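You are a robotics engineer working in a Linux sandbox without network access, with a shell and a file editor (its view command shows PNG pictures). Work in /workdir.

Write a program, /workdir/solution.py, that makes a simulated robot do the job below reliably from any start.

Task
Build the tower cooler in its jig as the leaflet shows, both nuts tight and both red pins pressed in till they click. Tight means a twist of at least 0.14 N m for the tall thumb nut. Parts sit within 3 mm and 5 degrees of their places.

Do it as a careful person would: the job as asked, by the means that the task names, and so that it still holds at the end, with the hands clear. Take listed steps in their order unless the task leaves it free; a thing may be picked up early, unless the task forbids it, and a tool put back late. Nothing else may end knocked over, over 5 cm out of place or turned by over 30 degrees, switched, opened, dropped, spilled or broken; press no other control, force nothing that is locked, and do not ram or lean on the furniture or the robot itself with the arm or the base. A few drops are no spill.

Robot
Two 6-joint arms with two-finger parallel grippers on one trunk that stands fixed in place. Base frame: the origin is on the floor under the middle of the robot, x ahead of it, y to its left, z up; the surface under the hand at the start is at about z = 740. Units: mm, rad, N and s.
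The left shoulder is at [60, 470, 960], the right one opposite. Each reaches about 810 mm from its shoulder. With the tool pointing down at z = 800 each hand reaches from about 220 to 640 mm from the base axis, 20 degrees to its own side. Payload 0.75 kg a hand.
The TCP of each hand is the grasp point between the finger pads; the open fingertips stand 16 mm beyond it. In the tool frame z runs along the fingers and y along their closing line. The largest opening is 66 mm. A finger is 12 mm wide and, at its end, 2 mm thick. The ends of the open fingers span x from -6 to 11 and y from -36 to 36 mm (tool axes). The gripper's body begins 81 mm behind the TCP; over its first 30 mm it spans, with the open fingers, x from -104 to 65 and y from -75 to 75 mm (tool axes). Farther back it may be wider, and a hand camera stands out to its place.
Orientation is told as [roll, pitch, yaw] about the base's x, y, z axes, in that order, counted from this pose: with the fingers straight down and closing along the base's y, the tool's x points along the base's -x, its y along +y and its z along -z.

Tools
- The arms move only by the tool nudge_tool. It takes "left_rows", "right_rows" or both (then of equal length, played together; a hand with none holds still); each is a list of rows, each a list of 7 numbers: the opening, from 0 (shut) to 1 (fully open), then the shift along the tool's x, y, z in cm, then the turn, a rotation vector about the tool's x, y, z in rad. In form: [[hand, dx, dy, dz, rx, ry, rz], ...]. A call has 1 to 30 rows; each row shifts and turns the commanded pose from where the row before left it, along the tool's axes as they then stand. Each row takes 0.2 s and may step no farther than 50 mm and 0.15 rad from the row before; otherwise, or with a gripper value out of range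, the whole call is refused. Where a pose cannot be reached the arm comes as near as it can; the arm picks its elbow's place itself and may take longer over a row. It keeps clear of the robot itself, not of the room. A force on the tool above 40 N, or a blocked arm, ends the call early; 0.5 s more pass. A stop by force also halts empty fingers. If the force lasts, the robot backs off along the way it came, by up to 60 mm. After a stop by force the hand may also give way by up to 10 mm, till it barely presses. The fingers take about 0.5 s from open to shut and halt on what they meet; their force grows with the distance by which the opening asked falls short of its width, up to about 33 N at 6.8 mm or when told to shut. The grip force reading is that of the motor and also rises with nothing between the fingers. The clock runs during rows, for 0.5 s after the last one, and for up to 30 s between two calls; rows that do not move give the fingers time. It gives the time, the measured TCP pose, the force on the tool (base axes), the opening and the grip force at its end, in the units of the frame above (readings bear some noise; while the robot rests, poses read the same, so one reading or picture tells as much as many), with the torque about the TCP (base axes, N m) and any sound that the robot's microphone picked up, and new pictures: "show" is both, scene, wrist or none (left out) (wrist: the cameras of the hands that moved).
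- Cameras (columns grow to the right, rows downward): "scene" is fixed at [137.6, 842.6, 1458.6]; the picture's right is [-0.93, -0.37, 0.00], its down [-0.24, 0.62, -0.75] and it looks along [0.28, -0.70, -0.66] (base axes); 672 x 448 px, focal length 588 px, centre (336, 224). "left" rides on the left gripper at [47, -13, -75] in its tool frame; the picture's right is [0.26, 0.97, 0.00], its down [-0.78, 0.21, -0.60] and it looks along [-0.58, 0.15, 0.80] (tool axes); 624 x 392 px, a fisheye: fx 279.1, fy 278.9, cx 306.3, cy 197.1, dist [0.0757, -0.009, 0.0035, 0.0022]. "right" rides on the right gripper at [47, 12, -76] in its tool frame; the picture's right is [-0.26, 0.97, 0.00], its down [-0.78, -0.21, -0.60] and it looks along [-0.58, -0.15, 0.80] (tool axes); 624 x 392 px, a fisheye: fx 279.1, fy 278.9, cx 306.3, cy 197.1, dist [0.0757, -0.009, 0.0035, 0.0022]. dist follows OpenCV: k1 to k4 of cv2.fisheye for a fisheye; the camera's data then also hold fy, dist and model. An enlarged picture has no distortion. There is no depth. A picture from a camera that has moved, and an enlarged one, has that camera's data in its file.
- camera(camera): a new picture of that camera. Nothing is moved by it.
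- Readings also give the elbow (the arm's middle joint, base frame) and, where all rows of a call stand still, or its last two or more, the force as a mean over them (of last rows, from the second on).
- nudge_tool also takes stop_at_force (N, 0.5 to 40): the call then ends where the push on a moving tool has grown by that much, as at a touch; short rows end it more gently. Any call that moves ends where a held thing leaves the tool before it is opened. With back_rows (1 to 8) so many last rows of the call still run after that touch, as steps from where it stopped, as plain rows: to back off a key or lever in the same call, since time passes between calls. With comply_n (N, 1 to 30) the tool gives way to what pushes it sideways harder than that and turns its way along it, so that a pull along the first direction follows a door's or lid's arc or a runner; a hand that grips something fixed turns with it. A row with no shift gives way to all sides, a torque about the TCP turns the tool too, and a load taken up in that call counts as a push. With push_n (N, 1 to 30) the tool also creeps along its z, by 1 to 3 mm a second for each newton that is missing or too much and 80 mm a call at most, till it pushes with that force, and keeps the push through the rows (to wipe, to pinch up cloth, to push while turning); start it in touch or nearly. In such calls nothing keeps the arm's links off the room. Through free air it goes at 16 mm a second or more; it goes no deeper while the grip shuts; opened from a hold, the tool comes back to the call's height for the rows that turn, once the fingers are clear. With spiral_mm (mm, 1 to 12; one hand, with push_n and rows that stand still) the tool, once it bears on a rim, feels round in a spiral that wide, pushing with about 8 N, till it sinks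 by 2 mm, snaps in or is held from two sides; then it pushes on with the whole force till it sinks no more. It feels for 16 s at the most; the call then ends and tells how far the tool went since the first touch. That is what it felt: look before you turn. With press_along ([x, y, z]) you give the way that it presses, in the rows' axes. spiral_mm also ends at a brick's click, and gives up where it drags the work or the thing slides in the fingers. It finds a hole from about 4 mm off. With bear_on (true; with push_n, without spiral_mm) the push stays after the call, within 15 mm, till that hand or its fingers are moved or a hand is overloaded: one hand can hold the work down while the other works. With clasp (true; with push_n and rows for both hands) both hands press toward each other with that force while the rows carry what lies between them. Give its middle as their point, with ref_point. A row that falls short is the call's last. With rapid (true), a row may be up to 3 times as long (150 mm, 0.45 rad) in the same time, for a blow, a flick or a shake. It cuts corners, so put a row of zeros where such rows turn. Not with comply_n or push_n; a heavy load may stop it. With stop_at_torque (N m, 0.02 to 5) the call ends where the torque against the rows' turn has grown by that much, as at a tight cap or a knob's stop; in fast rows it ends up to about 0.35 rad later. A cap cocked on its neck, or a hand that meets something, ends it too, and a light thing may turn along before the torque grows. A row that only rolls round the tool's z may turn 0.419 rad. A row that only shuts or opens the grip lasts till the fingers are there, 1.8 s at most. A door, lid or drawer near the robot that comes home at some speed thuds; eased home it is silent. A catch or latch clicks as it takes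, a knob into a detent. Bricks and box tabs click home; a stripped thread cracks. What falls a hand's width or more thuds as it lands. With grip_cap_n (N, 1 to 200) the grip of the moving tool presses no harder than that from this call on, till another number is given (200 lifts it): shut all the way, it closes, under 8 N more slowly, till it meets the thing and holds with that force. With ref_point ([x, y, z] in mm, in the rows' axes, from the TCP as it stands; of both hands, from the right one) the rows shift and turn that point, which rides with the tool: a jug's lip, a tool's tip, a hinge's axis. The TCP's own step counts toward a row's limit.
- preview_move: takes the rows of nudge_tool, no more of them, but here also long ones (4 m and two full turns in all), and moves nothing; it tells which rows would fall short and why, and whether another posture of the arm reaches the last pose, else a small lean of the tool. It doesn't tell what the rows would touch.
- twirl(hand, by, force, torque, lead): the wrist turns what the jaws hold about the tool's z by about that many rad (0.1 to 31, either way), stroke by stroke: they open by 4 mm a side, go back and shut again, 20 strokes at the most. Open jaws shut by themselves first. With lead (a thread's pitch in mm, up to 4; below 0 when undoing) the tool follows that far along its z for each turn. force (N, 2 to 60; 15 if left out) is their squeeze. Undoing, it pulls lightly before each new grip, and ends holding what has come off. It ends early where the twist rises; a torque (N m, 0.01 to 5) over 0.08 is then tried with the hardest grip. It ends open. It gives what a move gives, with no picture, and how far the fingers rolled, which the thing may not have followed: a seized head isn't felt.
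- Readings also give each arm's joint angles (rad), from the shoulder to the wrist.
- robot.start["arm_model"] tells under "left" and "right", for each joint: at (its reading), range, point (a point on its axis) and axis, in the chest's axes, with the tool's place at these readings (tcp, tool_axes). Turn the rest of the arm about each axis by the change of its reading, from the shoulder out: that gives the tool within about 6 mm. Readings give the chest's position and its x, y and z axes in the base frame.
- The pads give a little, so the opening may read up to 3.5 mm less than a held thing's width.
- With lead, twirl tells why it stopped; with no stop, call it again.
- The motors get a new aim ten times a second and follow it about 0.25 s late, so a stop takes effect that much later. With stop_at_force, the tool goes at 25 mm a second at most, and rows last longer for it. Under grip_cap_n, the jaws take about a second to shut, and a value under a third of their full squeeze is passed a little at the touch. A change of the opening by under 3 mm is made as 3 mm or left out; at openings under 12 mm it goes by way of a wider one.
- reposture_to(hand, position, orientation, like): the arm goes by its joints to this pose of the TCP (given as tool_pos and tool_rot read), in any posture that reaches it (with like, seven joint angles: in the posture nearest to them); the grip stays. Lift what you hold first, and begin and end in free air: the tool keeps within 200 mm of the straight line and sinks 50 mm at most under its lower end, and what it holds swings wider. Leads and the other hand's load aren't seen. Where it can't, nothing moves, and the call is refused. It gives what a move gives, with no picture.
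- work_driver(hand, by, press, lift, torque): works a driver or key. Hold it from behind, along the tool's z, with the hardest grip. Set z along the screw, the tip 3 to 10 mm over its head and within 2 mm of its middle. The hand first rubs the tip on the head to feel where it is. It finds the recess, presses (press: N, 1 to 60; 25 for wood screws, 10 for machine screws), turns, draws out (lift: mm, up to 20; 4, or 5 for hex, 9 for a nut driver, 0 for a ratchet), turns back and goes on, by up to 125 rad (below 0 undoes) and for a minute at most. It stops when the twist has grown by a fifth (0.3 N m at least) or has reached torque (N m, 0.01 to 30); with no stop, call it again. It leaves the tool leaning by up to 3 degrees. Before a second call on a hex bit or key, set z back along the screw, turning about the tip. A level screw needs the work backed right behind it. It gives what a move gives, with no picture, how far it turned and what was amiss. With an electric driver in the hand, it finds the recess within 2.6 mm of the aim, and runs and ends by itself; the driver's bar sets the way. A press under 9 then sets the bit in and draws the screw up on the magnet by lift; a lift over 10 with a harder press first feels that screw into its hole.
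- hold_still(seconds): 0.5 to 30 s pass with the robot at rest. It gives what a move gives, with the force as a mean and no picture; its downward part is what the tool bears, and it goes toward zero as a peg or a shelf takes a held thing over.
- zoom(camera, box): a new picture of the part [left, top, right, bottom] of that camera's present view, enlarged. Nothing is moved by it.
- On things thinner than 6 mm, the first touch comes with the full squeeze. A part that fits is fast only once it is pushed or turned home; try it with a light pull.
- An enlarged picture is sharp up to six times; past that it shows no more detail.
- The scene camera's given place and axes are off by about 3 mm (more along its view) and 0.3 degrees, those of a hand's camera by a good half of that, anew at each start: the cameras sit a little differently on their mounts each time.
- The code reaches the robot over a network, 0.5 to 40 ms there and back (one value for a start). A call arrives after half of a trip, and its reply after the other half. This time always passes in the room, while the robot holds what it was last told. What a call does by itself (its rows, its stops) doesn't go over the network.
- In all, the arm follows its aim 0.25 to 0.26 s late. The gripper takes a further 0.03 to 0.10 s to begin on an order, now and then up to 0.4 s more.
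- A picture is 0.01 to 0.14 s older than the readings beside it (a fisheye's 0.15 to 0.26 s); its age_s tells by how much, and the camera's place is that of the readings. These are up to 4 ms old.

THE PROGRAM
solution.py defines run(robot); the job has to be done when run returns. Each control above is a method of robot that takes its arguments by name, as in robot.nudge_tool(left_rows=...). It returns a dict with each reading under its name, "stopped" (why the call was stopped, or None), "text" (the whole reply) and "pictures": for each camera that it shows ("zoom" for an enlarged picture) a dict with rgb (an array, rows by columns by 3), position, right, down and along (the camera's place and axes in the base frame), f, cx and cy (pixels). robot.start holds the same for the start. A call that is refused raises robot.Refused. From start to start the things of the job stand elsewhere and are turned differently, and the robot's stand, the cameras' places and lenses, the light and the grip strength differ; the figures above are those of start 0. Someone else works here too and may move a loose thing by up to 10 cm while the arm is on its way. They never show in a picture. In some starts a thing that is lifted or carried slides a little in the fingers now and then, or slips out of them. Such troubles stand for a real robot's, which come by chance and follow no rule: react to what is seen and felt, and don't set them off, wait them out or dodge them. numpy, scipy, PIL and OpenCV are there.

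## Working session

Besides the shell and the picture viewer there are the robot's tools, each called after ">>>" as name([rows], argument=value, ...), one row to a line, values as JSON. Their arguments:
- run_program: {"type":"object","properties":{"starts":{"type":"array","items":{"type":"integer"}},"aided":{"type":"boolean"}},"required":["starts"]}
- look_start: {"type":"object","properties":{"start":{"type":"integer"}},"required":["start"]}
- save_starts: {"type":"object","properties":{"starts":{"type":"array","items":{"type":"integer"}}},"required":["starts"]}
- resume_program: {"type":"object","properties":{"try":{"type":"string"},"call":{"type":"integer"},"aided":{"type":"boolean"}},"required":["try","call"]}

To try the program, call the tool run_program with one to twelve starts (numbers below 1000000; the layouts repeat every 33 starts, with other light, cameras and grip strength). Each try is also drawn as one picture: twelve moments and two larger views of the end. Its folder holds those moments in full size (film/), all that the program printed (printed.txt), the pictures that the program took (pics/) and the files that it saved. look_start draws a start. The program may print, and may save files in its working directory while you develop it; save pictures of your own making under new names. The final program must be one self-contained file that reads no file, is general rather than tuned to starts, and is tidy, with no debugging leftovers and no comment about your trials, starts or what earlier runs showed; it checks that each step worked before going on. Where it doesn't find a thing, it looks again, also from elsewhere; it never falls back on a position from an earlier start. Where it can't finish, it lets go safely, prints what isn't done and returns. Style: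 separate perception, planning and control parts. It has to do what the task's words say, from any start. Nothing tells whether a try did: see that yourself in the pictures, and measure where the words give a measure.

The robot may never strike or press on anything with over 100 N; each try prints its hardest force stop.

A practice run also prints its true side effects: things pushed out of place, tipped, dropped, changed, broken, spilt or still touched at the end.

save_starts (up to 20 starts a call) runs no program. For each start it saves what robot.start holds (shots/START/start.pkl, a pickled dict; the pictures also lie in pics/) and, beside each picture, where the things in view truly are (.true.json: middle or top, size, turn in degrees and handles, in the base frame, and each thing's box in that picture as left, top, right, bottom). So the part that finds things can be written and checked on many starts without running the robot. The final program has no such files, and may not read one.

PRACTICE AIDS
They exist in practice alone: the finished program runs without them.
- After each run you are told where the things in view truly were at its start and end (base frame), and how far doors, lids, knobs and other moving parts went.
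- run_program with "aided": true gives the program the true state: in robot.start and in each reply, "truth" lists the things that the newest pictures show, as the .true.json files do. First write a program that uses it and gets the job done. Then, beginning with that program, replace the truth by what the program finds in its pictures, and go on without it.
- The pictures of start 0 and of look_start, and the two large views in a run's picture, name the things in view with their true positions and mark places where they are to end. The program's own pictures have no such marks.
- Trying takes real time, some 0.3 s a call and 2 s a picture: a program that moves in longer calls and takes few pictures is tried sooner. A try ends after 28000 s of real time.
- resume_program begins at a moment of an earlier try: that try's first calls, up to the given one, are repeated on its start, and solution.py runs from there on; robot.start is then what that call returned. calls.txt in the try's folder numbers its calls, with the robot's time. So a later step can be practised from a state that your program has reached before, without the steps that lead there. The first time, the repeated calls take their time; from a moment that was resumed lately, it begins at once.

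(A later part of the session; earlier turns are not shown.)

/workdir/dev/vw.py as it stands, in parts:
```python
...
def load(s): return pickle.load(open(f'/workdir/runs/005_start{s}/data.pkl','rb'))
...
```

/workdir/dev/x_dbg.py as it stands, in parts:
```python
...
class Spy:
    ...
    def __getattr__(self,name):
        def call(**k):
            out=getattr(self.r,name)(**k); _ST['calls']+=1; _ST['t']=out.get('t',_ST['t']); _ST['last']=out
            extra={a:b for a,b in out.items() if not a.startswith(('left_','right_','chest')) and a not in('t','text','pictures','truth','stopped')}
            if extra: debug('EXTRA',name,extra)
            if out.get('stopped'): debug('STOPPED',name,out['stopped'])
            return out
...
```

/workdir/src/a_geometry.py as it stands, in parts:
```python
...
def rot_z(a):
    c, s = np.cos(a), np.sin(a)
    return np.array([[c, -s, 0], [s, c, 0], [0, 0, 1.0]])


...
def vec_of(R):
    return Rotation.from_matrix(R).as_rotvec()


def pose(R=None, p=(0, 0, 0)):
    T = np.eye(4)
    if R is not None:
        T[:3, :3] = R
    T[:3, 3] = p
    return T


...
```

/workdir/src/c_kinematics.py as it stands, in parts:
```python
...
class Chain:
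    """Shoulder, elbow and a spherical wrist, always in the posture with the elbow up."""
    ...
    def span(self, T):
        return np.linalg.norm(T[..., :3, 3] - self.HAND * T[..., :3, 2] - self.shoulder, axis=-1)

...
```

View /workdir/runs/008_start1/film.png

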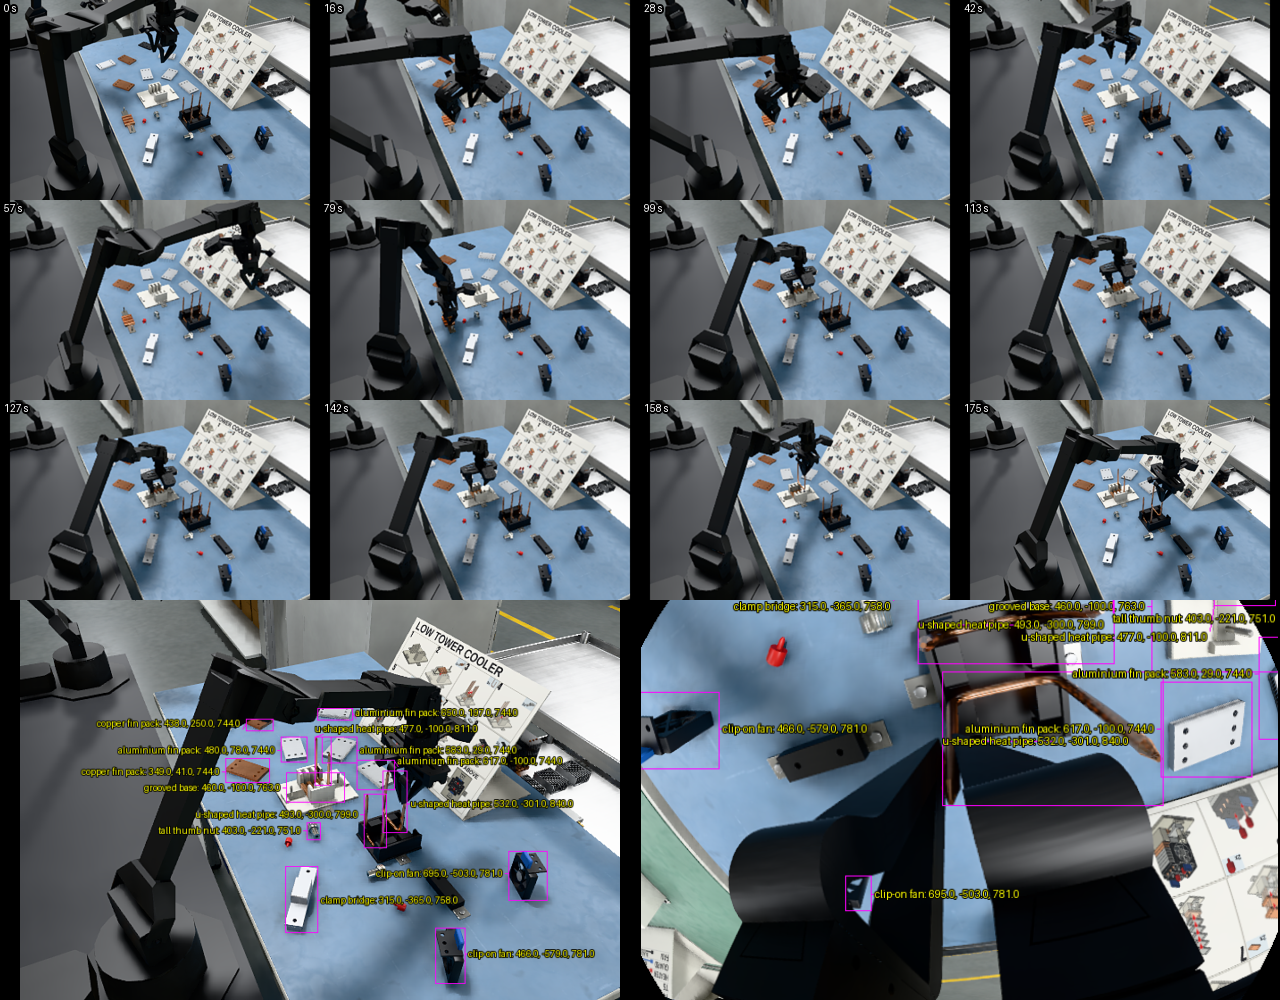

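```bash
cd /workdir; sed -i "s/and a not in('t','text','pictures','truth','stopped')}/and a not in('t','text','pictures','truth','stopped') and 'joints allow' not in a and 'times; it' not in a}/" dev/x_dbg.py
cat > dev/lg <<'E'
#!/bin/bash
# lg run start [from-regex] : short log
grep -v -e blob -e "joints allow" -e "times; it" /workdir/runs/$1_start$2/log.txt | sed 's/  */ /g' | cut -c1-200
E
chmod +x dev/lg; dev/lg 008 1 | sed -n '78,200p' | grep -v settle; echo; dev/lg 008 5 | grep -v settle | head -90
```

```text
[104 151] gripped 4.6 25.0 [ 1. -0. -1.1 0.2 -0. 0. ]
[107 155] load fit 0.73 299 [-0.9 0.6 0.4 0.4 0.5 -1.2]
[107 155] jig fit 0.68 500 [462.3 -99.81 740.02]
[110 157] load fit 0.67 294 [-0.5 -0.3 -0. -0.2 -0.4 -0.9]
[110 157] jig fit 0.69 500 [462.21 -99.93 740.02]
[116 162] aim 21.8
[116 162] at [-0.84 -0.03 23.21] [-0.02 0.05 0.08] [-2.1, -2.7, 0.4] 4.6
[117 163] aim 1.8
[117 163] at [-0.73 0.77 4.89] [-0.05 0.08 0.08] [0.3, -0.1, 2.3] 4.6
[118 163] aim -5.0
[118 163] at [-0.69 0.95 1.46] [0.06 0.02 0.05] [-1.2, -1.0, 4.8] 4.6
[119 163] load fit 0.8 231 [ 1.9 -0.1 -0.9 -0.3 -1. -0.5]
[119 163] jig fit 0.71 500 [462.2 -99.95 740.02]
[119 163] before release [-0.6 0.4 0.8 -0.3 1. -0.5]
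[122 166] jig fit 0.68 500 [462.22 -99.93 740.02]
[122 166] seated fit 0.76 160 [-0.2 0.2 -0.4 0. 0.6 -0.3]
[122 166] CHECKPOINT 2 call 122 cpu 16 wall 213
[122 166] MOVE heat pipe [ 530.81 -300.33 798.61] right direct 0.0 lean 0.0
[124 168] pick fit heat pipe 0.64 230 [ 0. 0. -0.1 -0.2 1.3 -0.2]
[131 174] gripped 4.6 24.9 [ 1.1 -0.3 -1. -0. -0.2 -0.3]
[132 175] Traceback (most recent call last):
 File "solution.py", line 2020, in run
 job.fit_part(job.to_do[0]); job.to_do.pop(0)
 ~~~~~~~~~~~~^^^^^^^^^^^^^^
 File "solution.py", line 1937, in fit_part
 return self.seat_part(arm, thing, seat)
 ~~~~~~~~~~~~~~^^^^^^^^^^^^^^^^^^
 File "solution.py", line 1893, in seat_part
 target = self.line_up(arm, thing, seat)
 File "solution.py", line 1841, in line_up
 arm.travel(Room(world), chain.joints(T))
 ~~~~~~~~~~^^^^^^^^^^^^^^^^^^^^^^^^^^^^^^
 File "solution.py", line 1525, in travel
 return self.follow(route(room, self.hand, self.planned(), q, opening), 200.0, rest)
 ~~~~~^^^^^^^^^^^^^^^^^^^^^^^^^^^^^^^^^^^^^^^^^^^^^
 File "solution.py", line 1267, in route
 raise Mishap(f"no free way for the {hand.name} hand")
<run_path>.Mishap: no free way for the right hand


[37 62] leaflet 0.94871795
[37 62] left [ 1.4 0.6 -0.51 -2.86 -0.17 2.31] [ 1.1 -0.1 -0.1 -0. 0. -0. ]
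[37 62] right [ 1.42 0.84 -0.47 -4.96 1.35 1.94] [-1.3 -1.1 1.3 -0. 0.1 0.1]
[37 62] CHECKPOINT 0 call 37 cpu 13 wall 68
[37 62] MOVE base [345.65 -90.32 754.99] right direct 1.9 lean 14.0
[39 76] pick fit base 0.82 500 [ 0.8 -0.6 -0. -0. 0. 0.3]
[43 80] gripped 51.6 33.2 [-0.1 0.3 0.2 0. -0.1 -0.2]
[46 86] load fit 0.73 500 [ 0. -0. 0.3 -0. 0.1 0.3]
[46 86] jig fit 0.71 500 [456.32 -4.57 740.14]
[49 88] load fit 0.74 500 [ 0. 0. 0. 0. 0. -0.1]
[49 88] jig fit 0.7 500 [456.33 -4.55 740.14]
[53 91] aim 31.0
[53 91] at [ 2.61 0.02 34.32] [ 0.34 -0.27 0.12] [1.3, 0.8, -2.7] 51.6
[54 92] aim 11.0
[54 92] at [ 1.6 -0.55 12.05] [ 0.17 0.03 -0.12] [-1.0, -0.7, -1.5] 51.6
[55 93] aim -5.0
[55 93] at [1.58 0.55 4.47] [ 0.29 -0.2 0.29] [-4.2, -6.2, 6.5] 51.8
[56 97] searched 1 -4.5
[56 97] at [0.57 0.7 1.8 ] [ 0.18 -0.25 0.41] [-9.6, -10.4, 4.8] 51.8
[57 97] load fit 0.73 500 [ 0.2 0.1 0.9 0.3 1.1 -0.2]
[57 97] jig fit 0.62 500 [456.23 -4.6 740.14]
[57 97] before release [ 0.7 -0. 2.6 -1. -0.5 -0. ]
[60 100] jig fit 0.63 500 [456.28 -4.59 740.15]
[60 100] seated fit 0.76 500 [-0.5 -0.1 0.7 -0.3 -0.2 0.1]
[60 100] CHECKPOINT 1 call 60 cpu 14 wall 100
[60 100] MOVE heat pipe [ 565.79 -203.87 798.59] right direct 0.8 lean 21.0
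[63 109] pick fit heat pipe 0.68 213 [-0.9 -0.1 -0. 0. 0.9 -0.2]
[67 113] gripped 4.3 33.0 [ 1.2 0.4 -0.6 0. 0.2 0.3]
[70 117] load fit 0.62 33 [-1.8 -0.3 0.8 -2.9 -0.3 2.6]
[70 117] jig fit 0.71 368 [456.53 -4.33 740.16]
[73 119] load fit 0.77 93 [-6.1 0.1 0.4 0.1 1. 2. ]
[73 119] jig fit 0.7 304 [456.51 -4.34 740.17]
[75 121] aim 21.8
[75 121] at [ 3.86 2.66 32.8 ] [ 0.63 -1.16 0.09] [1.1, 2.1, 9.8] 4.6
[76 125] searched 1 23.8
[76 125] at [-1.25 -0.54 25.91] [0.06 0.12 0.16] [-0.8, -0.9, -1.9] 4.3
[77 126] aim 3.8
[77 126] at [ 7.04 0.81 21.25] [ 0.74 -1.26 -0.06] [-0.7, -2.1, 15.4] 4.3
[78 130] searched 2 12.2
[78 130] at [ 2.3 0.2 20.95] [ 0.44 -0.59 -0.49] [-1.2, -4.2, 2.2] 4.3
[79 134] searched 3 11.9
[79 134] at [ 1. 0.7 20.32] [ 0.35 -0.36 -0.44] [1.8, 1.2, 3.6] 4.3
[83 136] load fit 0.81 110 [-2.1 0. -0.2 0.2 1.1 -0.2]
[83 136] jig fit 0.75 287 [456.52 -4.38 740.16]
[87 140] aim 21.8
[87 140] at [ 1.02 0.72 23.41] [ 0.07 -0.41 -0.16] [1.7, 0.2, 1.6] 4.3
[88 141] aim 1.8
[88 141] at [ 7.8 1.28 19.45] [ 0.49 -1.95 0.33] [0.6, -2.0, 17.6] 4.3
[89 145] searched 1 10.4
[89 145] at [ 1.48 1.43 19.33] [ 0.5 -0.42 -0.13] [2.6, 3.4, 2.4] 4.3
[90 149] searched 2 10.3
[90 149] at [ 0.81 0.97 17.97] [ 0.4 -0.36 -0.16] [3.1, 5.0, 3.3] 4.3
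[91 152] searched 3 9.0
[91 152] at [-1.57 0.93 12.54] [ 0.33 0.11 -0.12] [2.3, 3.3, 1.6] 4.3
[92 154] aim -5.0
[92 154] at [3.27 0.76 3.24] [ 0.27 -1.02 0.07] [-2.0, -4.6, 7.1] 1.9
[96 156] load fit 0.88 89 [-0.5 -0.1 1.1 -0.1 0. 0.1]
[96 156] jig fit 0.74 271 [456.58 -4.38 740.16]
[102 161] aim 21.8
[102 161] at [-0.36 0.98 24.72] [ 0.23 -0.05 0.02] [-1.5, -1.2, 1.9] 1.6
[103 162] aim 1.8
[103 162] at [1.36 1.19 7.05] [ 0.45 -0.39 0.07] [1.3, 2.3, 2.1] 1.6
[104 166] searched 1 -1.9
[104 166] at [ 2.2 -0. 4.81] [ 0.46 -0.46 -0.3 ] [0.5, 0.0, -2.3] 1.4
[105 170] searched 2 -4.2
[105 170] at [4.01 0.14 5.08] [ 0.51 -0.6 -0.52] [3.5, 3.1, 2.7] 1.1
[106 174] searched 3 -3.9
[106 174] at [3.71 0.09 4.89] [ 0.63 -0.5 -0.64] [2.8, 1.3, 0.2] 1.1
[107 175] STOPPED nudge_tool stopped in row 4 (right hand): the held thing left the tool; the commanded pose is now the measured one
[107 175] stopped stopped in row 4 (right hand): the held thing left the tool; the commanded pose is now the measured one {}
[108 176] Traceback (most recent call last):
 File "solution.py", line 2020, in run
 job.fit_part(job.to_do[0]); job.to_do.pop(0)
 ~~~~~~~~~~~~^^^^^^^^^^^^^^
 File "solution.py", line 1937, in fit_part
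 return self.seat_part(arm, thing, seat)
 ~~~~~~~~~~~~~~^^^^^^^^^^^^^^^^^^
 File "solution.py", line 1895, in seat_part
 if self.insert(arm, thing, seat, target):
 ~~~~~~~~~~~^^^^^^^^^^^^^^^^^^^^^^^^^^
 File "solution.py", line 1877, in insert
 arm.line(tool(seat.entry + 14), 60)
 ~~~~~~~~^^^^^^^^^^^^^^^^^^^^^^^^^^^
 File "solution.py", line 1521, in line
 return self.follow(straight(self.chain, self.chain.pose(self.planned()), T), speed, rest)
 ~~~~~~~~~~~^^^^^^^^^^^^^^^^^^^^^^^^^^^^^^^^^^^^^^^^^^^^^^^^^^^^^^^^^^^^^^^^^^^^^^^
 File "solution.py", line 1514, in follow
 return self.send(commands + commands[-1:] * rest)
 ~~~~~~~~~^^^^^^^^^^^^^^^^^^^^^^^^^^^^^^^^^
 File "solution.py", line 1500, in send
```

```bash
cd /workdir; cat dev/mont.py; ls runs/008_start5/ov runs/008_start1/ov; cat > dev/ovm.py <<'E'
"""ovm.py run start call call ... [-s size] : montage of overlay pictures -> v/m.png"""
import sys,glob,cv2,numpy as np
a=sys.argv[1:]; size=480
if '-s' in a: i=a.index('-s'); size=int(a[i+1]); del a[i:i+2]
fs=[]; run,start=a[0],a[1]
for c in a[2:]:
    if c.startswith('s') and c[1:].isdigit(): start=c[1:]; continue
    fs+=sorted(glob.glob(f'/workdir/runs/{run}_start{start}/ov/'+('%04d_*'%int(c) if c.isdigit() else '*'+c+'*')))
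ims=[cv2.imread(f) for f in fs]; ims=[cv2.resize(i,(size,int(size*i.shape[0]/i.shape[1])),interpolation=cv2.INTER_AREA if size<i.shape[1] else cv2.INTER_CUBIC) for i in ims]
H=max(i.shape[0] for i in ims); ims=[np.pad(i,((0,H-i.shape[0]),(0,0),(0,0))) for i in ims]
n=max(1,min(len(ims),1900//size if len(ims)!=4 else (4 if size<=475 else 2)))
while len(ims)%n: ims.append(ims[0]*0)
cv2.imwrite('/workdir/v/m.png',np.vstack([np.hstack(ims[i:i+n]) for i in range(0,len(ims),n)])); print([f.split('/')[-1] for f in fs])
E
python3 dev/ovm.py 008 5 63 70 73 83 -s 600
```

```text
import pickle, numpy as np, cv2, json
ims=[]
for s in range(20):
    d=pickle.load(open(f'shots/{s}/start.pkl','rb'))
    im=d['pictures']['scene']['rgb'][...,::-1].copy()
    cv2.putText(im,str(s),(5,25),0,1,(0,255,255),2)
    ims.append(im)
    p=d['pictures']['scene']
    print(s,p['position'],p['along'],p['f'],d['left_tool_pos'],d['right_tool_pos'],d['chest position'],d['chest axes'][0], d['pictures']['left']['f'])
for k in range(0,20,6):
    g=(ims[k:k+6]+[ims[0]*0]*6)[:6]
    cv2.imwrite(f'v/m{k}.png',np.vstack([np.hstack(g[:3]),np.hstack(g[3:])]))
import collections
T=collections.defaultdict(list)
for s in range(20):
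    seen={}
    for c in ('scene','left','right'):
        for t in json.load(open(f'shots/{s}/pics/000_{c}.true.json'))['things']:
            seen[(t['name'],tuple(t['centre']))]=t
    for t in seen.values(): T[t['name']].append((s,t))
for n,l in T.items():
    a=np.array([t['centre'] for s,t in l])
    print(n,len(l),a.min(0),a.max(0),set(tuple(t['size']) for s,t in l),set(t['tilt'] for s,t in l))
    if 'fin' not in n: print('   ',[(s,*map(int,t['centre'][:2]),int(t['yaw'])) for s,t in l])
runs/008_start1/ov:
0007_calibrate1.jpg
0010_calibrate2.jpg
0012_calibrate3.jpg
0025_calibrate4.jpg
0027_calibrate5.jpg
0029_calibrate6.jpg
0037_survey0.jpg
0037_survey1.jpg
0037_survey2.jpg
0037_survey3.jpg
0037_survey4.jpg
0037_survey7.jpg
0037_survey8.jpg
0037_survey9.jpg
0039_pick5.jpg
0048_over6.jpg
0051_over7.jpg
0069_over8.jpg
0087_over9.jpg
0093_over0.jpg
0096_seated1.jpg
0098_pick2.jpg
0107_over3.jpg
0110_over4.jpg
0119_over5.jpg
0122_seated6.jpg
0124_pick7.jpg

runs/008_start5/ov:
0007_calibrate1.jpg
0010_calibrate2.jpg
0012_calibrate3.jpg
0025_calibrate4.jpg
0027_calibrate5.jpg
0029_calibrate6.jpg
0037_survey0.jpg
0037_survey1.jpg
0037_survey2.jpg
0037_survey3.jpg
0037_survey4.jpg
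0037_survey7.jpg
0037_survey8.jpg
0037_survey9.jpg
0039_pick5.jpg
0046_over6.jpg
0049_over7.jpg
0057_over8.jpg
0060_seated9.jpg
0063_pick0.jpg
0070_over1.jpg
0073_over2.jpg
0083_over3.jpg
0096_over4.jpg
['0063_pick0.jpg', '0070_over1.jpg', '0073_over2.jpg', '0083_over3.jpg']
```

View /workdir/v/m.png

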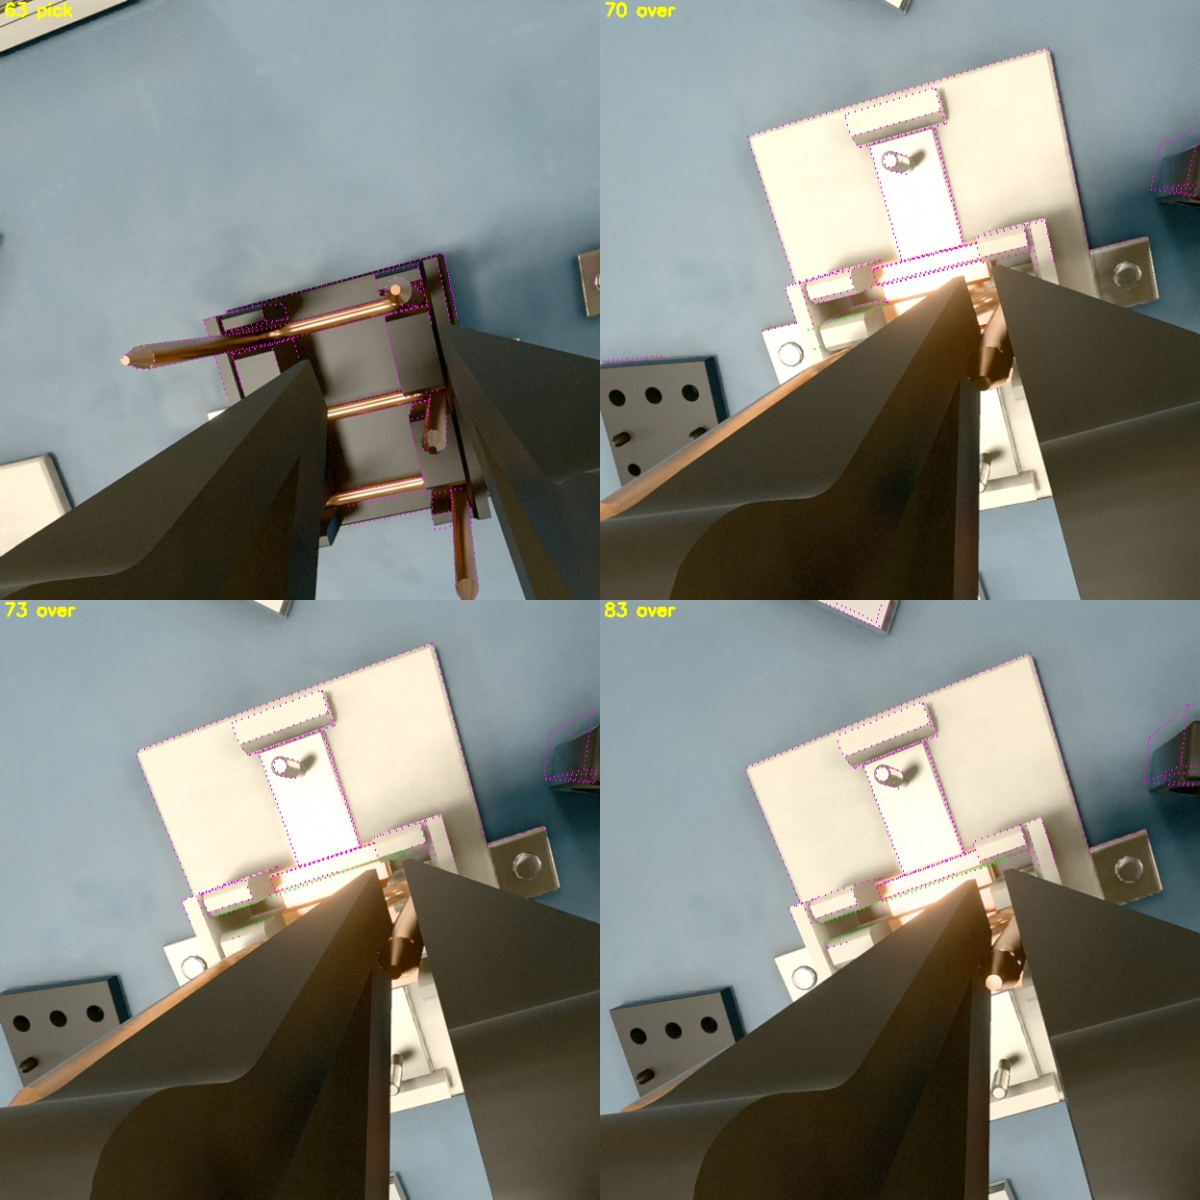

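```bash
cd /workdir; cat dev/x_fric.py; ls runs/007_start1; head -c 1500 runs/008_start1/calls.txt; echo; dev/lg 008 7 | grep -v settle | sed -n '4,75p'
```

```text
import pickle, time
def run(robot):
    world=World(robot.start); arms=[Arm(robot,world,h) for h in world.hands]
    LOG=[]
    def park(a): return a.chain.joints(pose(rot_z(-a.chain.side)@POINTING_DOWN,(250,-a.chain.side*560,1050)))
    def log(a,tag): LOG.append((a.name,tag,a.reply['t'],a.chain.joints(a.aim),a.hand.reading,a.reply[a.name+'_force'],a.reply[a.name+'_torque']))
    arms[1].reposture(park(arms[1])); a=arms[0]
    q0=a.chain.joints(pose(rot_z(-.5)@POINTING_DOWN,(440,100,930)))
    a.reposture(q0); log(a,'big')
    d=rad(np.array([.1,.3,.15,.15,.15,.15]))
    seq=list(range(1,13))+list(range(11,-1,-1))
    for tag in ('row','row2','rep'):
        for k in seq:
            q=q0+k*d
            if tag=='rep': a.reposture(q)
            else: a.send([a.chain.pose(q)]*(1 if tag=='row' else 3))
            log(a,tag)
    for k in seq:
        q=q0+k*d*[1,0,0,0,0,0]; a.send([a.chain.pose(q)]); log(a,'j1')
    for k in range(6):
        a.take(robot.hold_still(seconds=2)); log(a,'hold')
    pickle.dump(LOG,open('data.pkl','wb'))
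calls.txt
data.pkl
film
film.png
pics
printed.txt
solution.py
1 0.8 s reposture_to
2 1.5 s reposture_to
3 3.8 s nudge_tool
4 5.7 s nudge_tool
5 5.7 s zoom
6 9.1 s nudge_tool
7 9.1 s zoom
8 15.7 s nudge_tool
9 17.2 s nudge_tool
10 17.2 s zoom
11 19.8 s nudge_tool
12 19.9 s zoom
13 21.9 s nudge_tool
14 21.9 s zoom
15 23.8 s nudge_tool
16 23.8 s zoom
17 26.0 s nudge_tool
18 26.0 s zoom
19 28.4 s nudge_tool
20 28.4 s zoom
21 34.7 s nudge_tool
22 37.9 s nudge_tool
23 37.9 s zoom
24 41.9 s nudge_tool
25 41.9 s zoom
26 46.8 s nudge_tool
27 46.8 s zoom
28 50.0 s nudge_tool
29 50.0 s zoom
30 52.4 s nudge_tool
31 52.5 s zoom
32 54.4 s nudge_tool
33 54.4 s zoom
34 56.8 s nudge_tool
35 56.8 s zoom
36 58.9 s nudge_tool
37 58.9 s zoom
38 74.0 s nudge_tool
39 74.0 s zoom
40 75.0 s nudge_tool
41 75.8 s nudge_tool
42 76.5 s nudge_tool
43 77.4 s nudge_tool
44 78.1 s nudge_tool
45 79.5 s nudge_tool
46 80.4 s nudge_tool
47 84.2 s nudge_tool
48 84.2 s zoom
49 85.1 s nudge_tool
50 86.0 s nudge_tool
51 86.0 s zoom
52 86.8 s nudge_tool
53 87.5 s nudge_tool
54 88.3 s nudge_tool
55 89.1 s nudge_tool
56 90.0 s nudge_tool
57 90.7 s nudge_tool
58 91.4 s nudge_tool
59 92.1 s nudge_tool
60 93.2 s nudge_tool
61 94.3 s nudge_tool
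62 95.4 s nudge_tool
63 99.3 s nudge_tool
64 103.2 s nudge_tool
65 107.1 s nudge_tool
66 108.7 s nudge_tool
67 109.4 s nudge_tool
68 110.3 s nudge_tool
69 110.3 s zoom
70 111.2 s nudge_tool
71 111.9 s nudge_tool
72 112.7 s nudge_tool
73 113.4 s nudge_tool
74 114.1 s nudge_tool
75 114.9 s nudge_tool
76 115.6 s nudge_tool
77 116.3 s nudge_tool
7
[67 145] right [ 0.63 1.07 -1.11 -1.33 1.02 0.65] [ 1. 2. -0.4 -0. 0.2 0.1]
[67 145] CHECKPOINT 0 call 67 cpu 18 wall 144
[67 145] MOVE base [ 339.64 -129.07 755. ] right direct 1.1 lean 7.0
[70 152] pick fit base 0.7 500 [-1.1 1.5 -0. -0. 0. -0. ]
[74 156] gripped 51.8 33.3 [-0.1 0.9 -0.1 0.1 -0.1 -0. ]
[77 163] load fit 0.69 500 [-0.4 0.3 0.2 -0.2 0.3 0.1]
[77 163] jig fit 0.7 500 [406.36 0.03 740.03]
[80 164] load fit 0.68 500 [-0. 0. -0. -0. 0.1 0. ]
[80 164] jig fit 0.56 500 [406.72 0.4 740.03]
[89 171] aim 31.0
[89 171] at [ 1.22 1.05 32.74] [-0.24 0.39 0.14] [1.5, 0.8, -1.0] 51.8
[90 172] aim 11.0
[90 172] at [ 1.52 1.06 13.19] [-0.3 0.49 0.01] [0.4, 0.4, -1.5] 51.8
[91 174] aim -5.0
[91 174] at [1.24 1.17 2.61] [-0.36 0.47 0.04] [-0.4, -4.0, 6.8] 51.8
[92 177] searched 1 -6.4
[92 177] at [1.23 1.18 2.09] [-0.23 0.24 0.06] [-6.5, -10.7, 7.7] 51.8
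[93 181] searched 2 -6.9
[93 181] at [1.42 1.12 1.46] [-0.35 0.24 0.07] [-7.5, -10.8, 7.9] 51.8
[94 181] load fit 0.73 500 [-0.5 0. 1.1 0.1 0.5 -0. ]
[94 181] jig fit 0.55 500 [406.79 0.4 740.04]
[94 181] before release [-0.5 -0.5 1. -0.7 0.1 0. ]
[97 185] jig fit 0.63 500 [406.76 0.36 740.05]
[97 185] seated fit 0.76 500 [-0.4 -0.3 0.6 0.1 0.1 -0. ]
[97 185] CHECKPOINT 1 call 97 cpu 19 wall 226
[97 185] MOVE heat pipe [ 515.84 -197.69 798.58] right direct 0.1 lean 7.0
[99 189] pick fit heat pipe 0.75 243 [-0.6 -0. -0. -0. 0.8 -0. ]
[104 193] gripped 4.5 33.2 [ 0.5 -0.4 0.6 -0. 0.1 0.2]
[107 197] load fit 0.73 398 [-2.3 -0. -0.4 -0.1 0.5 -1.1]
[107 197] jig fit 0.67 500 [406.71 0.52 740.05]
[110 199] load fit 0.72 387 [ 0.2 0. 0.4 -0. 0.1 0.3]
[110 199] jig fit 0.67 500 [406.79 0.56 740.05]
[115 203] aim 21.8
[115 203] at [-0.28 0.79 25.12] [0.14 0.13 0.15] [-0.1, 0.9, 1.0] 4.5
[116 204] aim 1.8
[116 204] at [-0.34 1.23 4.88] [0.15 0.07 0.11] [0.7, 1.5, 1.3] 4.5
[117 205] aim -5.0
[117 205] at [-0.27 1.33 0.57] [0.15 0.08 0.12] [-0.9, -1.8, 4.1] 4.5
[118 205] load fit 0.76 235 [ 1. 0.1 -0.8 -0.3 -0.6 0. ]
[118 205] jig fit 0.63 500 [406.79 0.63 740.05]
[118 205] before release [-0. 0.8 0.3 -0.1 0.6 0.1]
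[121 208] jig fit 0.65 500 [406.78 0.65 740.05]
[121 208] seated fit 0.77 235 [-0. 0.2 -0. -0. 0.7 -0. ]
[121 208] CHECKPOINT 2 call 121 cpu 20 wall 270
[121 208] MOVE heat pipe [ 479.64 -199.4 798.58] right direct 0.1 lean 7.0
[123 214] pick fit heat pipe 0.67 216 [-0. -0.2 -0. -0. 1.3 0.3]
[128 219] gripped 4.5 33.4 [ 1. 0.1 0.2 -0.1 0. 0.3]
[131 223] load fit 0.76 207 [ 1.5 0.7 -0.8 0.5 -1.7 -0.6]
[131 223] jig fit 0.64 500 [406.84 0.71 740.05]
[134 225] load fit 0.8 192 [ 0.5 0.3 -0.7 0.2 -0.1 -0.2]
[134 225] jig fit 0.61 500 [406.88 0.75 740.06]
[141 231] aim 21.8
[141 231] at [ 0.65 1.09 23.56] [-0. -0.06 -0.11] [0.4, 1.9, 1.1] 4.5
[142 232] aim 1.8
[142 232] at [0.35 1.3 3.43] [-0. -0.05 0.08] [0.1, 0.3, 0.8] 4.5
[143 232] aim -5.0
[143 232] at [2.06 2.1 2.57] [ 0.29 -0.22 -0. ] [0.6, 0.1, 15.4] 4.5
[144 236] searched 1 -6.4
[144 236] at [2.69 1.65 2.47] [ 0.41 -0.56 -0.2 ] [-5.4, -7.6, 7.2] 4.5
[145 240] searched 2 -6.5
[145 240] at [2.62 1.43 2.35] [ 0.41 -0.39 -0.09] [-3.7, -6.4, 9.6] 4.5
[146 244] searched 3 -6.6
[146 244] at [3.22 1.56 2.27] [ 0.76 -0.62 -0.44] [-4.5, -7.4, 7.6] 4.2
[150 247] load fit 0.81 189 [ 0.3 0.1 -1. -0. -0.1 0.2]
[150 247] jig fit 0.61 500 [406.9 0.79 740.06]
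[152 249] aim 21.8
[152 249] at [-0.1 2.17 23.34] [ 0.39 -0.1 0.14] [0.5, 1.0, 1.1] 4.2
[153 250] aim 1.8
[153 250] at [0.33 1.56 2.83] [0.28 0.03 0.26] [-0.5, -0.2, 2.3] 4.2
[154 251] aim -5.0
[154 251] at [2.86 2.28 1.21] [ 0.63 -0.31 0.13] [-0.6, -1.4, 12.1] 4.2
[155 251] load fit 0.77 75 [-0.5 -0.2 0.7 -0.6 2.5 -0.4]
```

```bash
cd /workdir; python3 -c "
import pickle,numpy as np
np.set_printoptions(precision=2,suppress=True,linewidth=200)
L=pickle.load(open('runs/007_start1/data.pkl','rb'))
c0=L[0][3]
for n,tag,t,c,q,F,M in L[:49]+L[73:]:
    print(tag,np.degrees(c-c0),np.degrees(q-c0),F)
" | sed 's/  */ /g'; dev/lg 008 7 | head -8
```

```text
big [0. 0. 0. 0. 0. 0.] [ 0.19 0.22 -0.04 0. 0.24 0.53] [0.4, -0.8, 1.8]
row [0.1 0.3 0.15 0.15 0.15 0.15] [ 0.19 0.48 0.29 -0.03 -0.04 0.42] [1.0, -0.5, 1.9]
row [0.2 0.6 0.3 0.3 0.3 0.3] [ 0.19 0.94 0.3 -0.02 0.14 0.42] [-0.1, -0.4, 1.5]
row [0.3 0.9 0.45 0.45 0.45 0.45] [0.17 0.92 0.92 0.44 0.12 0.35] [1.0, -0.5, 1.8]
row [0.4 1.2 0.6 0.6 0.6 0.6] [0.2 1.57 1.04 0.48 0.47 0.48] [-2.5, 3.7, -0.3]
row [0.5 1.5 0.75 0.75 0.75 0.75] [0.33 1.78 1.16 0.81 0.47 0.46] [-2.1, 2.7, 0.6]
row [0.6 1.8 0.9 0.9 0.9 0.9] [0.52 2.09 1.12 0.82 0.61 0.64] [-0.9, 0.3, 1.4]
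row [0.7 2.1 1.05 1.05 1.05 1.05] [0.66 2.59 1.05 0.8 1.27 0.82] [-2.7, 3.7, 0.1]
row [0.8 2.4 1.2 1.2 1.2 1.2] [0.67 2.75 1.27 1.27 1.17 1.08] [-1.8, 2.7, 0.3]
row [0.9 2.7 1.35 1.35 1.35 1.35] [0.82 3.11 1.11 1.22 1.58 1.1 ] [0.1, 1.7, 0.2]
row [1. 3. 1.5 1.5 1.5 1.5] [0.94 3.19 1.84 1.27 1.48 1.2 ] [-1.6, 1.2, 0.9]
row [1.1 3.3 1.65 1.65 1.65 1.65] [0.95 3.41 2.01 1.65 1.63 1.45] [1.0, -0.1, 2.2]
row [1.2 3.6 1.8 1.8 1.8 1.8] [1.16 3.69 2.17 1.69 1.6 1.63] [-0.3, 0.3, 1.1]
row [1.1 3.3 1.65 1.65 1.65 1.65] [1.16 3.9 1.87 1.68 1.86 1.63] [-0.1, 0.3, 1.1]
row [1. 3. 1.5 1.5 1.5 1.5] [1.14 3.84 1.96 1.7 1.53 1.61] [0.5, -0.8, 0.8]
row [0.9 2.7 1.35 1.35 1.35 1.35] [1.08 3.92 1.78 1.52 1.45 1.58] [-0.4, 0.2, 0.1]
row [0.8 2.4 1.2 1.2 1.2 1.2] [0.95 3.88 1.44 1.42 1.51 1.58] [-1.9, 0.8, 0.0]
row [0.7 2.1 1.05 1.05 1.05 1.05] [0.94 3.85 1.33 0.98 1.41 1.1 ] [-0.2, -1.6, 0.1]
row [0.6 1.8 0.9 0.9 0.9 0.9] [0.65 3.88 0.85 1. 1.43 0.82] [-1.9, 2.4, -1.6]
row [0.5 1.5 0.75 0.75 0.75 0.75] [0.6 3.87 0.92 0.99 0.77 0.78] [4.2, -4.7, 0.0]
row [0.4 1.2 0.6 0.6 0.6 0.6] [0.54 3.9 0.82 0.52 0.87 0.77] [2.3, -2.7, -0.8]
row [0.3 0.9 0.45 0.45 0.45 0.45] [0.48 3.77 0.99 0.34 0.63 0.83] [2.1, -2.9, -1.8]
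row [0.2 0.6 0.3 0.3 0.3 0.3] [0.15 3.42 0.98 0.34 0.28 0.53] [2.2, -2.5, -0.9]
row [0.1 0.3 0.15 0.15 0.15 0.15] [0.12 3.22 0.94 0.1 0.17 0.23] [1.6, -2.2, -2.1]
row [0. 0. 0. 0. 0. 0.] [0.06 2.85 0.77 0.05 0.12 0.25] [0.9, -0.6, -1.2]
row2 [0.1 0.3 0.15 0.15 0.15 0.15] [ 0.04 2.85 0.55 0.01 -0.01 0.3 ] [4.1, -4.1, -0.4]
row2 [0.2 0.6 0.3 0.3 0.3 0.3] [0.02 2.84 0.54 0.21 0.31 0.2 ] [3.8, -3.6, -1.3]
row2 [0.3 0.9 0.45 0.45 0.45 0.45] [0.03 2.82 0.9 0.4 0.21 0.18] [1.9, -1.6, -1.5]
row2 [0.4 1.2 0.6 0.6 0.6 0.6] [0.27 2.78 0.97 0.64 0.54 0.4 ] [-0.1, 0.4, -0.9]
row2 [0.5 1.5 0.75 0.75 0.75 0.75] [0.37 2.85 0.87 0.6 0.82 0.5 ] [0.9, -0.8, -0.7]
row2 [0.6 1.8 0.9 0.9 0.9 0.9] [0.47 2.81 1.03 0.78 1.07 0.57] [-0.7, 0.3, -0.1]
row2 [0.7 2.1 1.05 1.05 1.05 1.05] [0.53 2.89 1.12 1.01 1.14 1.01] [-0.1, -0.6, 0.1]
row2 [0.8 2.4 1.2 1.2 1.2 1.2] [0.79 2.9 1.39 1.2 1.4 1.24] [-3.7, 4.1, -0.6]
row2 [0.9 2.7 1.35 1.35 1.35 1.35] [0.84 3.24 1.54 1.34 1.58 1.21] [-4.2, 4.1, -0.6]
row2 [1. 3. 1.5 1.5 1.5 1.5] [0.89 3.44 1.48 1.51 1.76 1.24] [-1.5, 1.8, 1.2]
row2 [1.1 3.3 1.65 1.65 1.65 1.65] [1.01 3.63 1.62 1.43 1.75 1.3 ] [-0.4, -0.7, 0.8]
row2 [1.2 3.6 1.8 1.8 1.8 1.8] [1.15 3.9 1.96 1.79 1.64 1.9 ] [-2.1, 2.0, -0.3]
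row2 [1.1 3.3 1.65 1.65 1.65 1.65] [1.13 3.94 2.05 1.79 1.5 1.88] [-0.9, 1.0, 0.1]
row2 [1. 3. 1.5 1.5 1.5 1.5] [1.07 3.96 1.99 1.73 1.56 1.37] [-2.4, 2.2, -0.9]
row2 [0.9 2.7 1.35 1.35 1.35 1.35] [0.99 3.99 1.75 1.57 1.69 1.31] [-1.9, 1.0, -1.5]
row2 [0.8 2.4 1.2 1.2 1.2 1.2] [0.98 3.96 1.7 1.26 1.56 1.27] [-1.9, 2.4, -1.6]
row2 [0.7 2.1 1.05 1.05 1.05 1.05] [0.9 3.96 1.53 1.33 1.18 1.25] [0.3, -0.7, -0.9]
row2 [0.6 1.8 0.9 0.9 0.9 0.9] [0.74 3.92 1.11 0.84 1.3 1.15] [-1.1, 1.1, -1.3]
row2 [0.5 1.5 0.75 0.75 0.75 0.75] [0.67 3.95 0.96 0.82 1.36 1.09] [1.1, -0.6, -0.6]
row2 [0.4 1.2 0.6 0.6 0.6 0.6] [0.57 3.84 0.8 0.69 1.07 0.95] [-1.1, 0.7, -1.6]
row2 [0.3 0.9 0.45 0.45 0.45 0.45] [0.52 3.86 0.54 0.46 1.07 0.58] [-0.4, -0.2, -2.0]
row2 [0.2 0.6 0.3 0.3 0.3 0.3] [0.26 3.52 0.42 0.45 0.51 0.34] [4.1, -2.5, -0.5]
row2 [0.1 0.3 0.15 0.15 0.15 0.15] [0.25 3.44 0.29 0.34 0.52 0.46] [0.5, -0.3, -2.2]
row2 [0. 0. 0. 0. 0. 0.] [ 0.11 2.87 0.23 -0.01 0.41 0.37] [1.8, -1.8, -0.3]
j1 [0.1 0. 0. 0. 0. 0. ] [ 0.13 2.83 0.6 -0.04 0.04 0.05] [1.9, -1.8, -1.8]
j1 [0.2 0. 0. 0. 0. 0. ] [ 0.16 2.7 0.78 -0.06 -0.13 0.2 ] [2.1, -2.2, -1.8]
j1 [0.3 0. 0. 0. 0. 0. ] [ 0.16 2.73 0.68 -0.06 -0.06 0.2 ] [2.5, -2.0, -0.6]
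j1 [ 0.4 -0. 0. 0. 0. 0. ] [ 0.25 2.73 0.42 0.06 0.05 -0.01] [-2.0, 0.6, -1.7]
j1 [0.5 0. 0. 0. 0. 0. ] [0.32 2.69 0.31 0.14 0.05 0.05] [-0.1, -0.3, -1.2]
j1 [0.6 0. 0. 0. 0. 0. ] [0.5 2.64 0.31 0.13 0.06 0.12] [1.7, -2.2, -1.4]
j1 [ 0.7 0. 0. -0. 0. 0. ] [0.53 2.63 0.28 0.13 0.09 0.04] [2.8, -1.9, -1.2]
j1 [0.8 0. 0. 0. 0. 0. ] [ 0.68 2.61 0.35 0.1 -0.07 0.13] [1.8, -1.7, -1.1]
j1 [0.9 0. 0. 0. 0. 0. ] [0.73 2.63 0.25 0.1 0. 0.07] [2.4, -2.1, 0.0]
j1 [1. 0. 0. 0. 0. 0.] [0.78 2.63 0.16 0.1 0.1 0.12] [1.9, -1.7, -1.4]
j1 [1.1 0. 0. 0. 0. 0. ] [0.91 2.61 0.16 0.1 0.12 0.14] [4.0, -4.4, -0.5]
j1 [1.2 0. 0. 0. 0. 0. ] [ 0.99 2.55 0.15 0.09 0.19 -0.01] [-0.5, 1.1, -1.7]
j1 [1.1 0. 0. 0. 0. 0. ] [ 0.96 2.49 0.08 0.06 0.21 -0.1 ] [-0.2, 0.2, -1.7]
j1 [1. 0. 0. 0. 0. 0.] [ 0.96 2.5 0.01 0.06 0.27 -0.09] [0.7, -1.0, -1.3]
j1 [0.9 0. 0. 0. 0. 0. ] [ 0.96 2.51 -0.05 0.06 0.32 -0.1 ] [2.1, -2.9, 0.2]
j1 [0.8 0. 0. 0. 0. 0. ] [ 0.87 2.55 -0.1 0.05 0.33 -0.19] [2.6, -3.2, -0.3]
j1 [ 0.7 0. 0. -0. 0. 0. ] [ 0.75 2.47 0.27 0.09 0.14 -0.14] [5.1, -5.3, 0.7]
j1 [0.6 0. 0. 0. 0. 0. ] [ 0.72 2.49 0.23 0.09 0.18 -0.16] [2.7, -3.5, -0.6]
j1 [0.5 0. 0. 0. 0. 0. ] [ 0.57 2.4 0.33 0.06 0.05 -0.08] [2.5, -2.3, -0.9]
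j1 [ 0.4 -0. 0. 0. 0. 0. ] [ 0.53 2.39 0.32 0.06 0.07 -0.13] [3.5, -3.5, -0.2]
j1 [0.3 0. 0. 0. 0. 0. ] [ 0.51 2.39 0.3 0.06 0.09 -0.08] [3.2, -3.3, 0.2]
j1 [0.2 0. 0. 0. 0. 0. ] [ 0.25 2.37 0.28 0.16 0.1 -0.24] [1.9, -1.3, -1.4]
j1 [0.1 0. 0. 0. 0. 0. ] [ 0.14 2.27 0.43 0.14 -0.07 -0.12] [0.0, 0.3, -1.0]
j1 [0. 0. 0. 0. 0. 0.] [ 0.07 2.3 0.34 0.14 -0.01 -0.13] [-1.0, 1.4, -1.6]
hold [0. 0. 0. 0. 0. 0.] [ 0.03 2.31 0.16 0.06 0.13 -0.17] [1.0, -2.4, -1.6]
hold [0. 0. 0. 0. 0. 0.] [ 0.01 2.21 0.23 0.03 0.04 -0.17] [1.7, -1.7, -0.7]
hold [0. 0. 0. 0. 0. 0.] [-0.05 2.22 0.13 0.09 0.13 -0.13] [1.6, -2.0, -1.2]
hold [0. 0. 0. 0. 0. 0.] [-0.07 2.1 0.23 0.11 0.01 -0.15] [1.8, -1.6, -0.3]
hold [0. 0. 0. 0. 0. 0.] [-0.05 2.05 0.23 0.11 0.07 -0.14] [2.0, -1.9, -0.4]
hold [0. 0. 0. 0. 0. 0.] [-0.07 2.03 0.18 0.11 0.13 -0.15] [2.4, -0.4, -0.4]
[36 57] leaflet 0.9421433
[67 145] gone bridge [322.91 424.53 740.01]
[67 145] left [-0.3 0.12 0.05 -0.01 2.03 1.84] [-0.8 -0.3 1.2 0. -0. -0. ]
[67 145] right [ 0.63 1.07 -1.11 -1.33 1.02 0.65] [ 1. 2. -0.4 -0. 0.2 0.1]
[67 145] CHECKPOINT 0 call 67 cpu 18 wall 144
[67 145] MOVE base [ 339.64 -129.07 755. ] right direct 1.1 lean 7.0
[70 152] pick fit base 0.7 500 [-1.1 1.5 -0. -0. 0. -0. ]
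[71 153] settle [0.79 1.87 1.69] 0.3
```

```bash
cd /workdir/dev; python3 -c "
from lib import *
import pickle
np.set_printoptions(precision=2,suppress=True,linewidth=200)
L=pickle.load(open('../runs/007_start1/data.pkl','rb'))
c0=L[0][3]; ch=Chain('left')
print(np.degrees(c0), ch.span(ch.pose(c0)))
for n,tag,t,c,q,F,M in L[1:13]+L[49:]:
    R=rot_z(c[0])
    d=R@(ch.pose(q)[:3,3]-ch.pose(c)[:3,3]); e=np.degrees(R@vec_of(ch.pose(q)[:3,:3]@ch.pose(c)[:3,:3].T))
    print(tag,np.degrees(q-c) if tag=='rep' else '',d,e)
" | sed 's/  */ /g'
```

```text
[44.24 37.96 57.71 -0. 84.33 15.59] 556.9560126257728
row [ 0. -0.24 -2.35] [0.18 0.12 0.16]
row [ 0.33 1.22 -3.12] [0.32 0.18 0.09]
row [-0.82 1.2 -2.61] [0. 0.16 0.03]
row [-1.71 2.23 -5.62] [0.12 0.68 0.06]
row [-0.97 1.33 -4.66] [-0.08 0.4 -0.11]
row [-0.2 1. -3.81] [ 0.06 0.22 -0.19]
row [-1.24 1.24 -4.38] [ 0.23 0.7 -0.23]
row [-0.55 0.9 -3.47] [-0.08 0.38 0.02]
row [-0.19 1.19 -2.49] [ 0.1 0.39 -0.19]
row [-1.65 1.33 -3.32] [ 0.2 0.5 -0.29]
row [-1.66 1.33 -2.68] [-0.03 0.44 -0.05]
row [-1.08 0.76 -2.66] [ 0.09 0.26 -0.14]
rep [ 0.01 2.54 0.17 -0.16 0.2 0.22] [ -3.46 0.44 -24.25] [0.16 2.92 0.19]
rep [-0.07 2.24 -0.01 -0.25 0.07 0.08] [ -2.07 1.53 -20.52] [0.25 2.3 0.12]
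rep [-0.18 1.96 0.09 -0.08 -0.08 -0.05] [ -1.8 1.91 -18.41] [0.07 1.97 0.11]
rep [-0.09 1.57 0.45 -0.25 -0.35 -0.02] [ -2.14 1.66 -16.72] [0.24 1.68 0.04]
rep [-0.11 1.31 0.25 -0.2 -0.24 -0.11] [ -1.47 1.69 -13.26] [ 0.19 1.32 -0.03]
rep [-0.19 1. 0.14 -0.18 -0.05 -0.26] [-1.4 2.35 -9.81] [ 0.16 1.08 -0.1 ]
rep [-0.21 0.7 0.25 -0.09 -0.24 -0.47] [-0.95 2.22 -7.68] [ 0.05 0.71 -0.27]
rep [-0.25 0.36 0.41 0.11 -0.22 -0.2 ] [-1.4 1.89 -5.27] [-0.13 0.55 0.07]
rep [-0.13 0.25 0.17 -0.16 -0.14 -0.18] [-0.55 1.68 -3.19] [ 0.14 0.28 -0.08]
rep [-0.08 0.37 0.13 -0.24 -0. -0.33] [-1.01 1.55 -4.02] [ 0.2 0.5 -0.29]
rep [-0.22 0.2 0.12 0.05 -0.13 -0.16] [-0.32 1.83 -2.48] [-0.07 0.19 0.08]
rep [-0.09 0.13 0.36 -0.06 -0.25 -0.22] [-0.94 1.05 -2.96] [ 0.04 0.24 -0.13]
rep [ 0.04 0.59 0.27 0.03 0.18 -0.04] [-2.57 -0.44 -6.48] [-0.04 1.04 -0.08]
rep [0.12 0.98 0.31 0.24 0.15 0.09] [ -3.12 -1.86 -10.22] [-0.22 1.45 0.01]
rep [0.18 1.21 0.52 0.2 0.13 0.21] [ -4.21 -2.28 -13.29] [-0.17 1.87 0.07]
rep [0.19 1.57 0.36 0. 0.21 0.32] [ -4.15 -1.72 -15.87] [0.03 2.15 0.12]
rep [0.06 1.77 0.68 0.17 0.05 0.24] [ -5.13 -1.09 -19.28] [-0.14 2.5 0.21]
rep [ 0.04 2.08 0.75 0.29 -0.03 -0.12] [ -5.44 -1.39 -22.51] [-0.29 2.8 -0.11]
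rep [ 0.05 2.41 0.73 0.31 -0.11 -0.04] [ -5.3 -1.55 -25.46] [-0.31 3.02 -0.04]
rep [ 0.15 2.69 0.77 0.27 -0.08 0.13] [ -5.77 -2.34 -28.32] [-0.26 3.38 0.03]
rep [0.07 3. 0.42 0.3 0.17 0.24] [ -5.29 -1.67 -29.51] [-0.28 3.6 0.21]
rep [0.17 3.03 0.5 0.02 0.2 0.44] [ -5.57 -1.62 -30.22] [0.01 3.73 0.27]
rep [ 0.05 2.87 0.65 0.2 0.07 -0.02] [ -5.38 -1.16 -29.65] [-0.2 3.59 -0.04]
rep [ 0.18 2.88 0.57 -0.13 0.1 0.11] [ -4.97 -1.21 -29.4 ] [ 0.14 3.55 -0.09]
j1 [ -4.82 -0.15 -29.1 ] [0.04 3.46 0.01]
j1 [ -4.9 0.56 -28.9 ] [0.07 3.35 0.23]
j1 [ -4.76 1.47 -28.6 ] [0.07 3.35 0.33]
j1 [ -3.99 1.18 -27.3 ] [-0.06 3.2 0.15]
j1 [ -3.5 1.18 -26.4 ] [-0.15 3.05 0.25]
j1 [ -3.44 0.47 -25.9 ] [-0.13 3. 0.24]
j1 [ -3.44 1.11 -25.7 ] [-0.13 3. 0.22]
j1 [ -3.16 0.76 -25.9 ] [-0.1 2.89 0.27]
j1 [ -3.02 1.25 -25.6 ] [-0.1 2.89 0.25]
j1 [ -2.95 1.68 -25.1 ] [-0.1 2.89 0.35]
j1 [ -3.02 1.4 -24.9 ] [-0.1 2.89 0.34]
j1 [ -3.16 1.61 -24.3 ] [-0.1 2.89 0.21]
j1 [ -2.87 1.11 -23.4 ] [-0.06 2.78 0.05]
j1 [ -2.8 0.12 -23.1 ] [-0.06 2.78 -0.05]
j1 [ -2.73 -0.73 -22.9 ] [-0.06 2.78 -0.15]
j1 [ -2.59 -0.8 -23. ] [-0.06 2.78 -0.25]
j1 [ -3.44 -0.73 -24.2 ] [-0.09 2.89 -0.18]
j1 [ -3.37 -1.44 -24.1 ] [-0.09 2.89 -0.28]
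j1 [ -3.3 -0.87 -23.8 ] [-0.06 2.78 -0.15]
j1 [ -3.3 -1.37 -23.7 ] [-0.06 2.78 -0.25]
j1 [ -3.3 -2.15 -23.6 ] [-0.05 2.78 -0.29]
j1 [ -3.21 -1.02 -23.3 ] [-0.17 2.75 -0.27]
j1 [ -3.2 -0.81 -23.2 ] [-0.14 2.64 -0.14]
j1 [ -3.06 -1.16 -23. ] [-0.14 2.64 -0.18]
hold [ -2.76 -0.46 -22.1 ] [-0.07 2.6 -0.19]
hold [ -2.69 -0.25 -21.6 ] [-0.04 2.49 -0.19]
hold [ -2.54 0.18 -21.1 ] [-0.09 2.47 -0.07]
hold [ -2.47 0.25 -20.6 ] [-0.12 2.35 -0.07]
hold [ -2.62 0.11 -20.1 ] [-0.12 2.35 -0.07]
hold [ -2.61 0.25 -19.7 ] [-0.12 2.35 -0.07]
```

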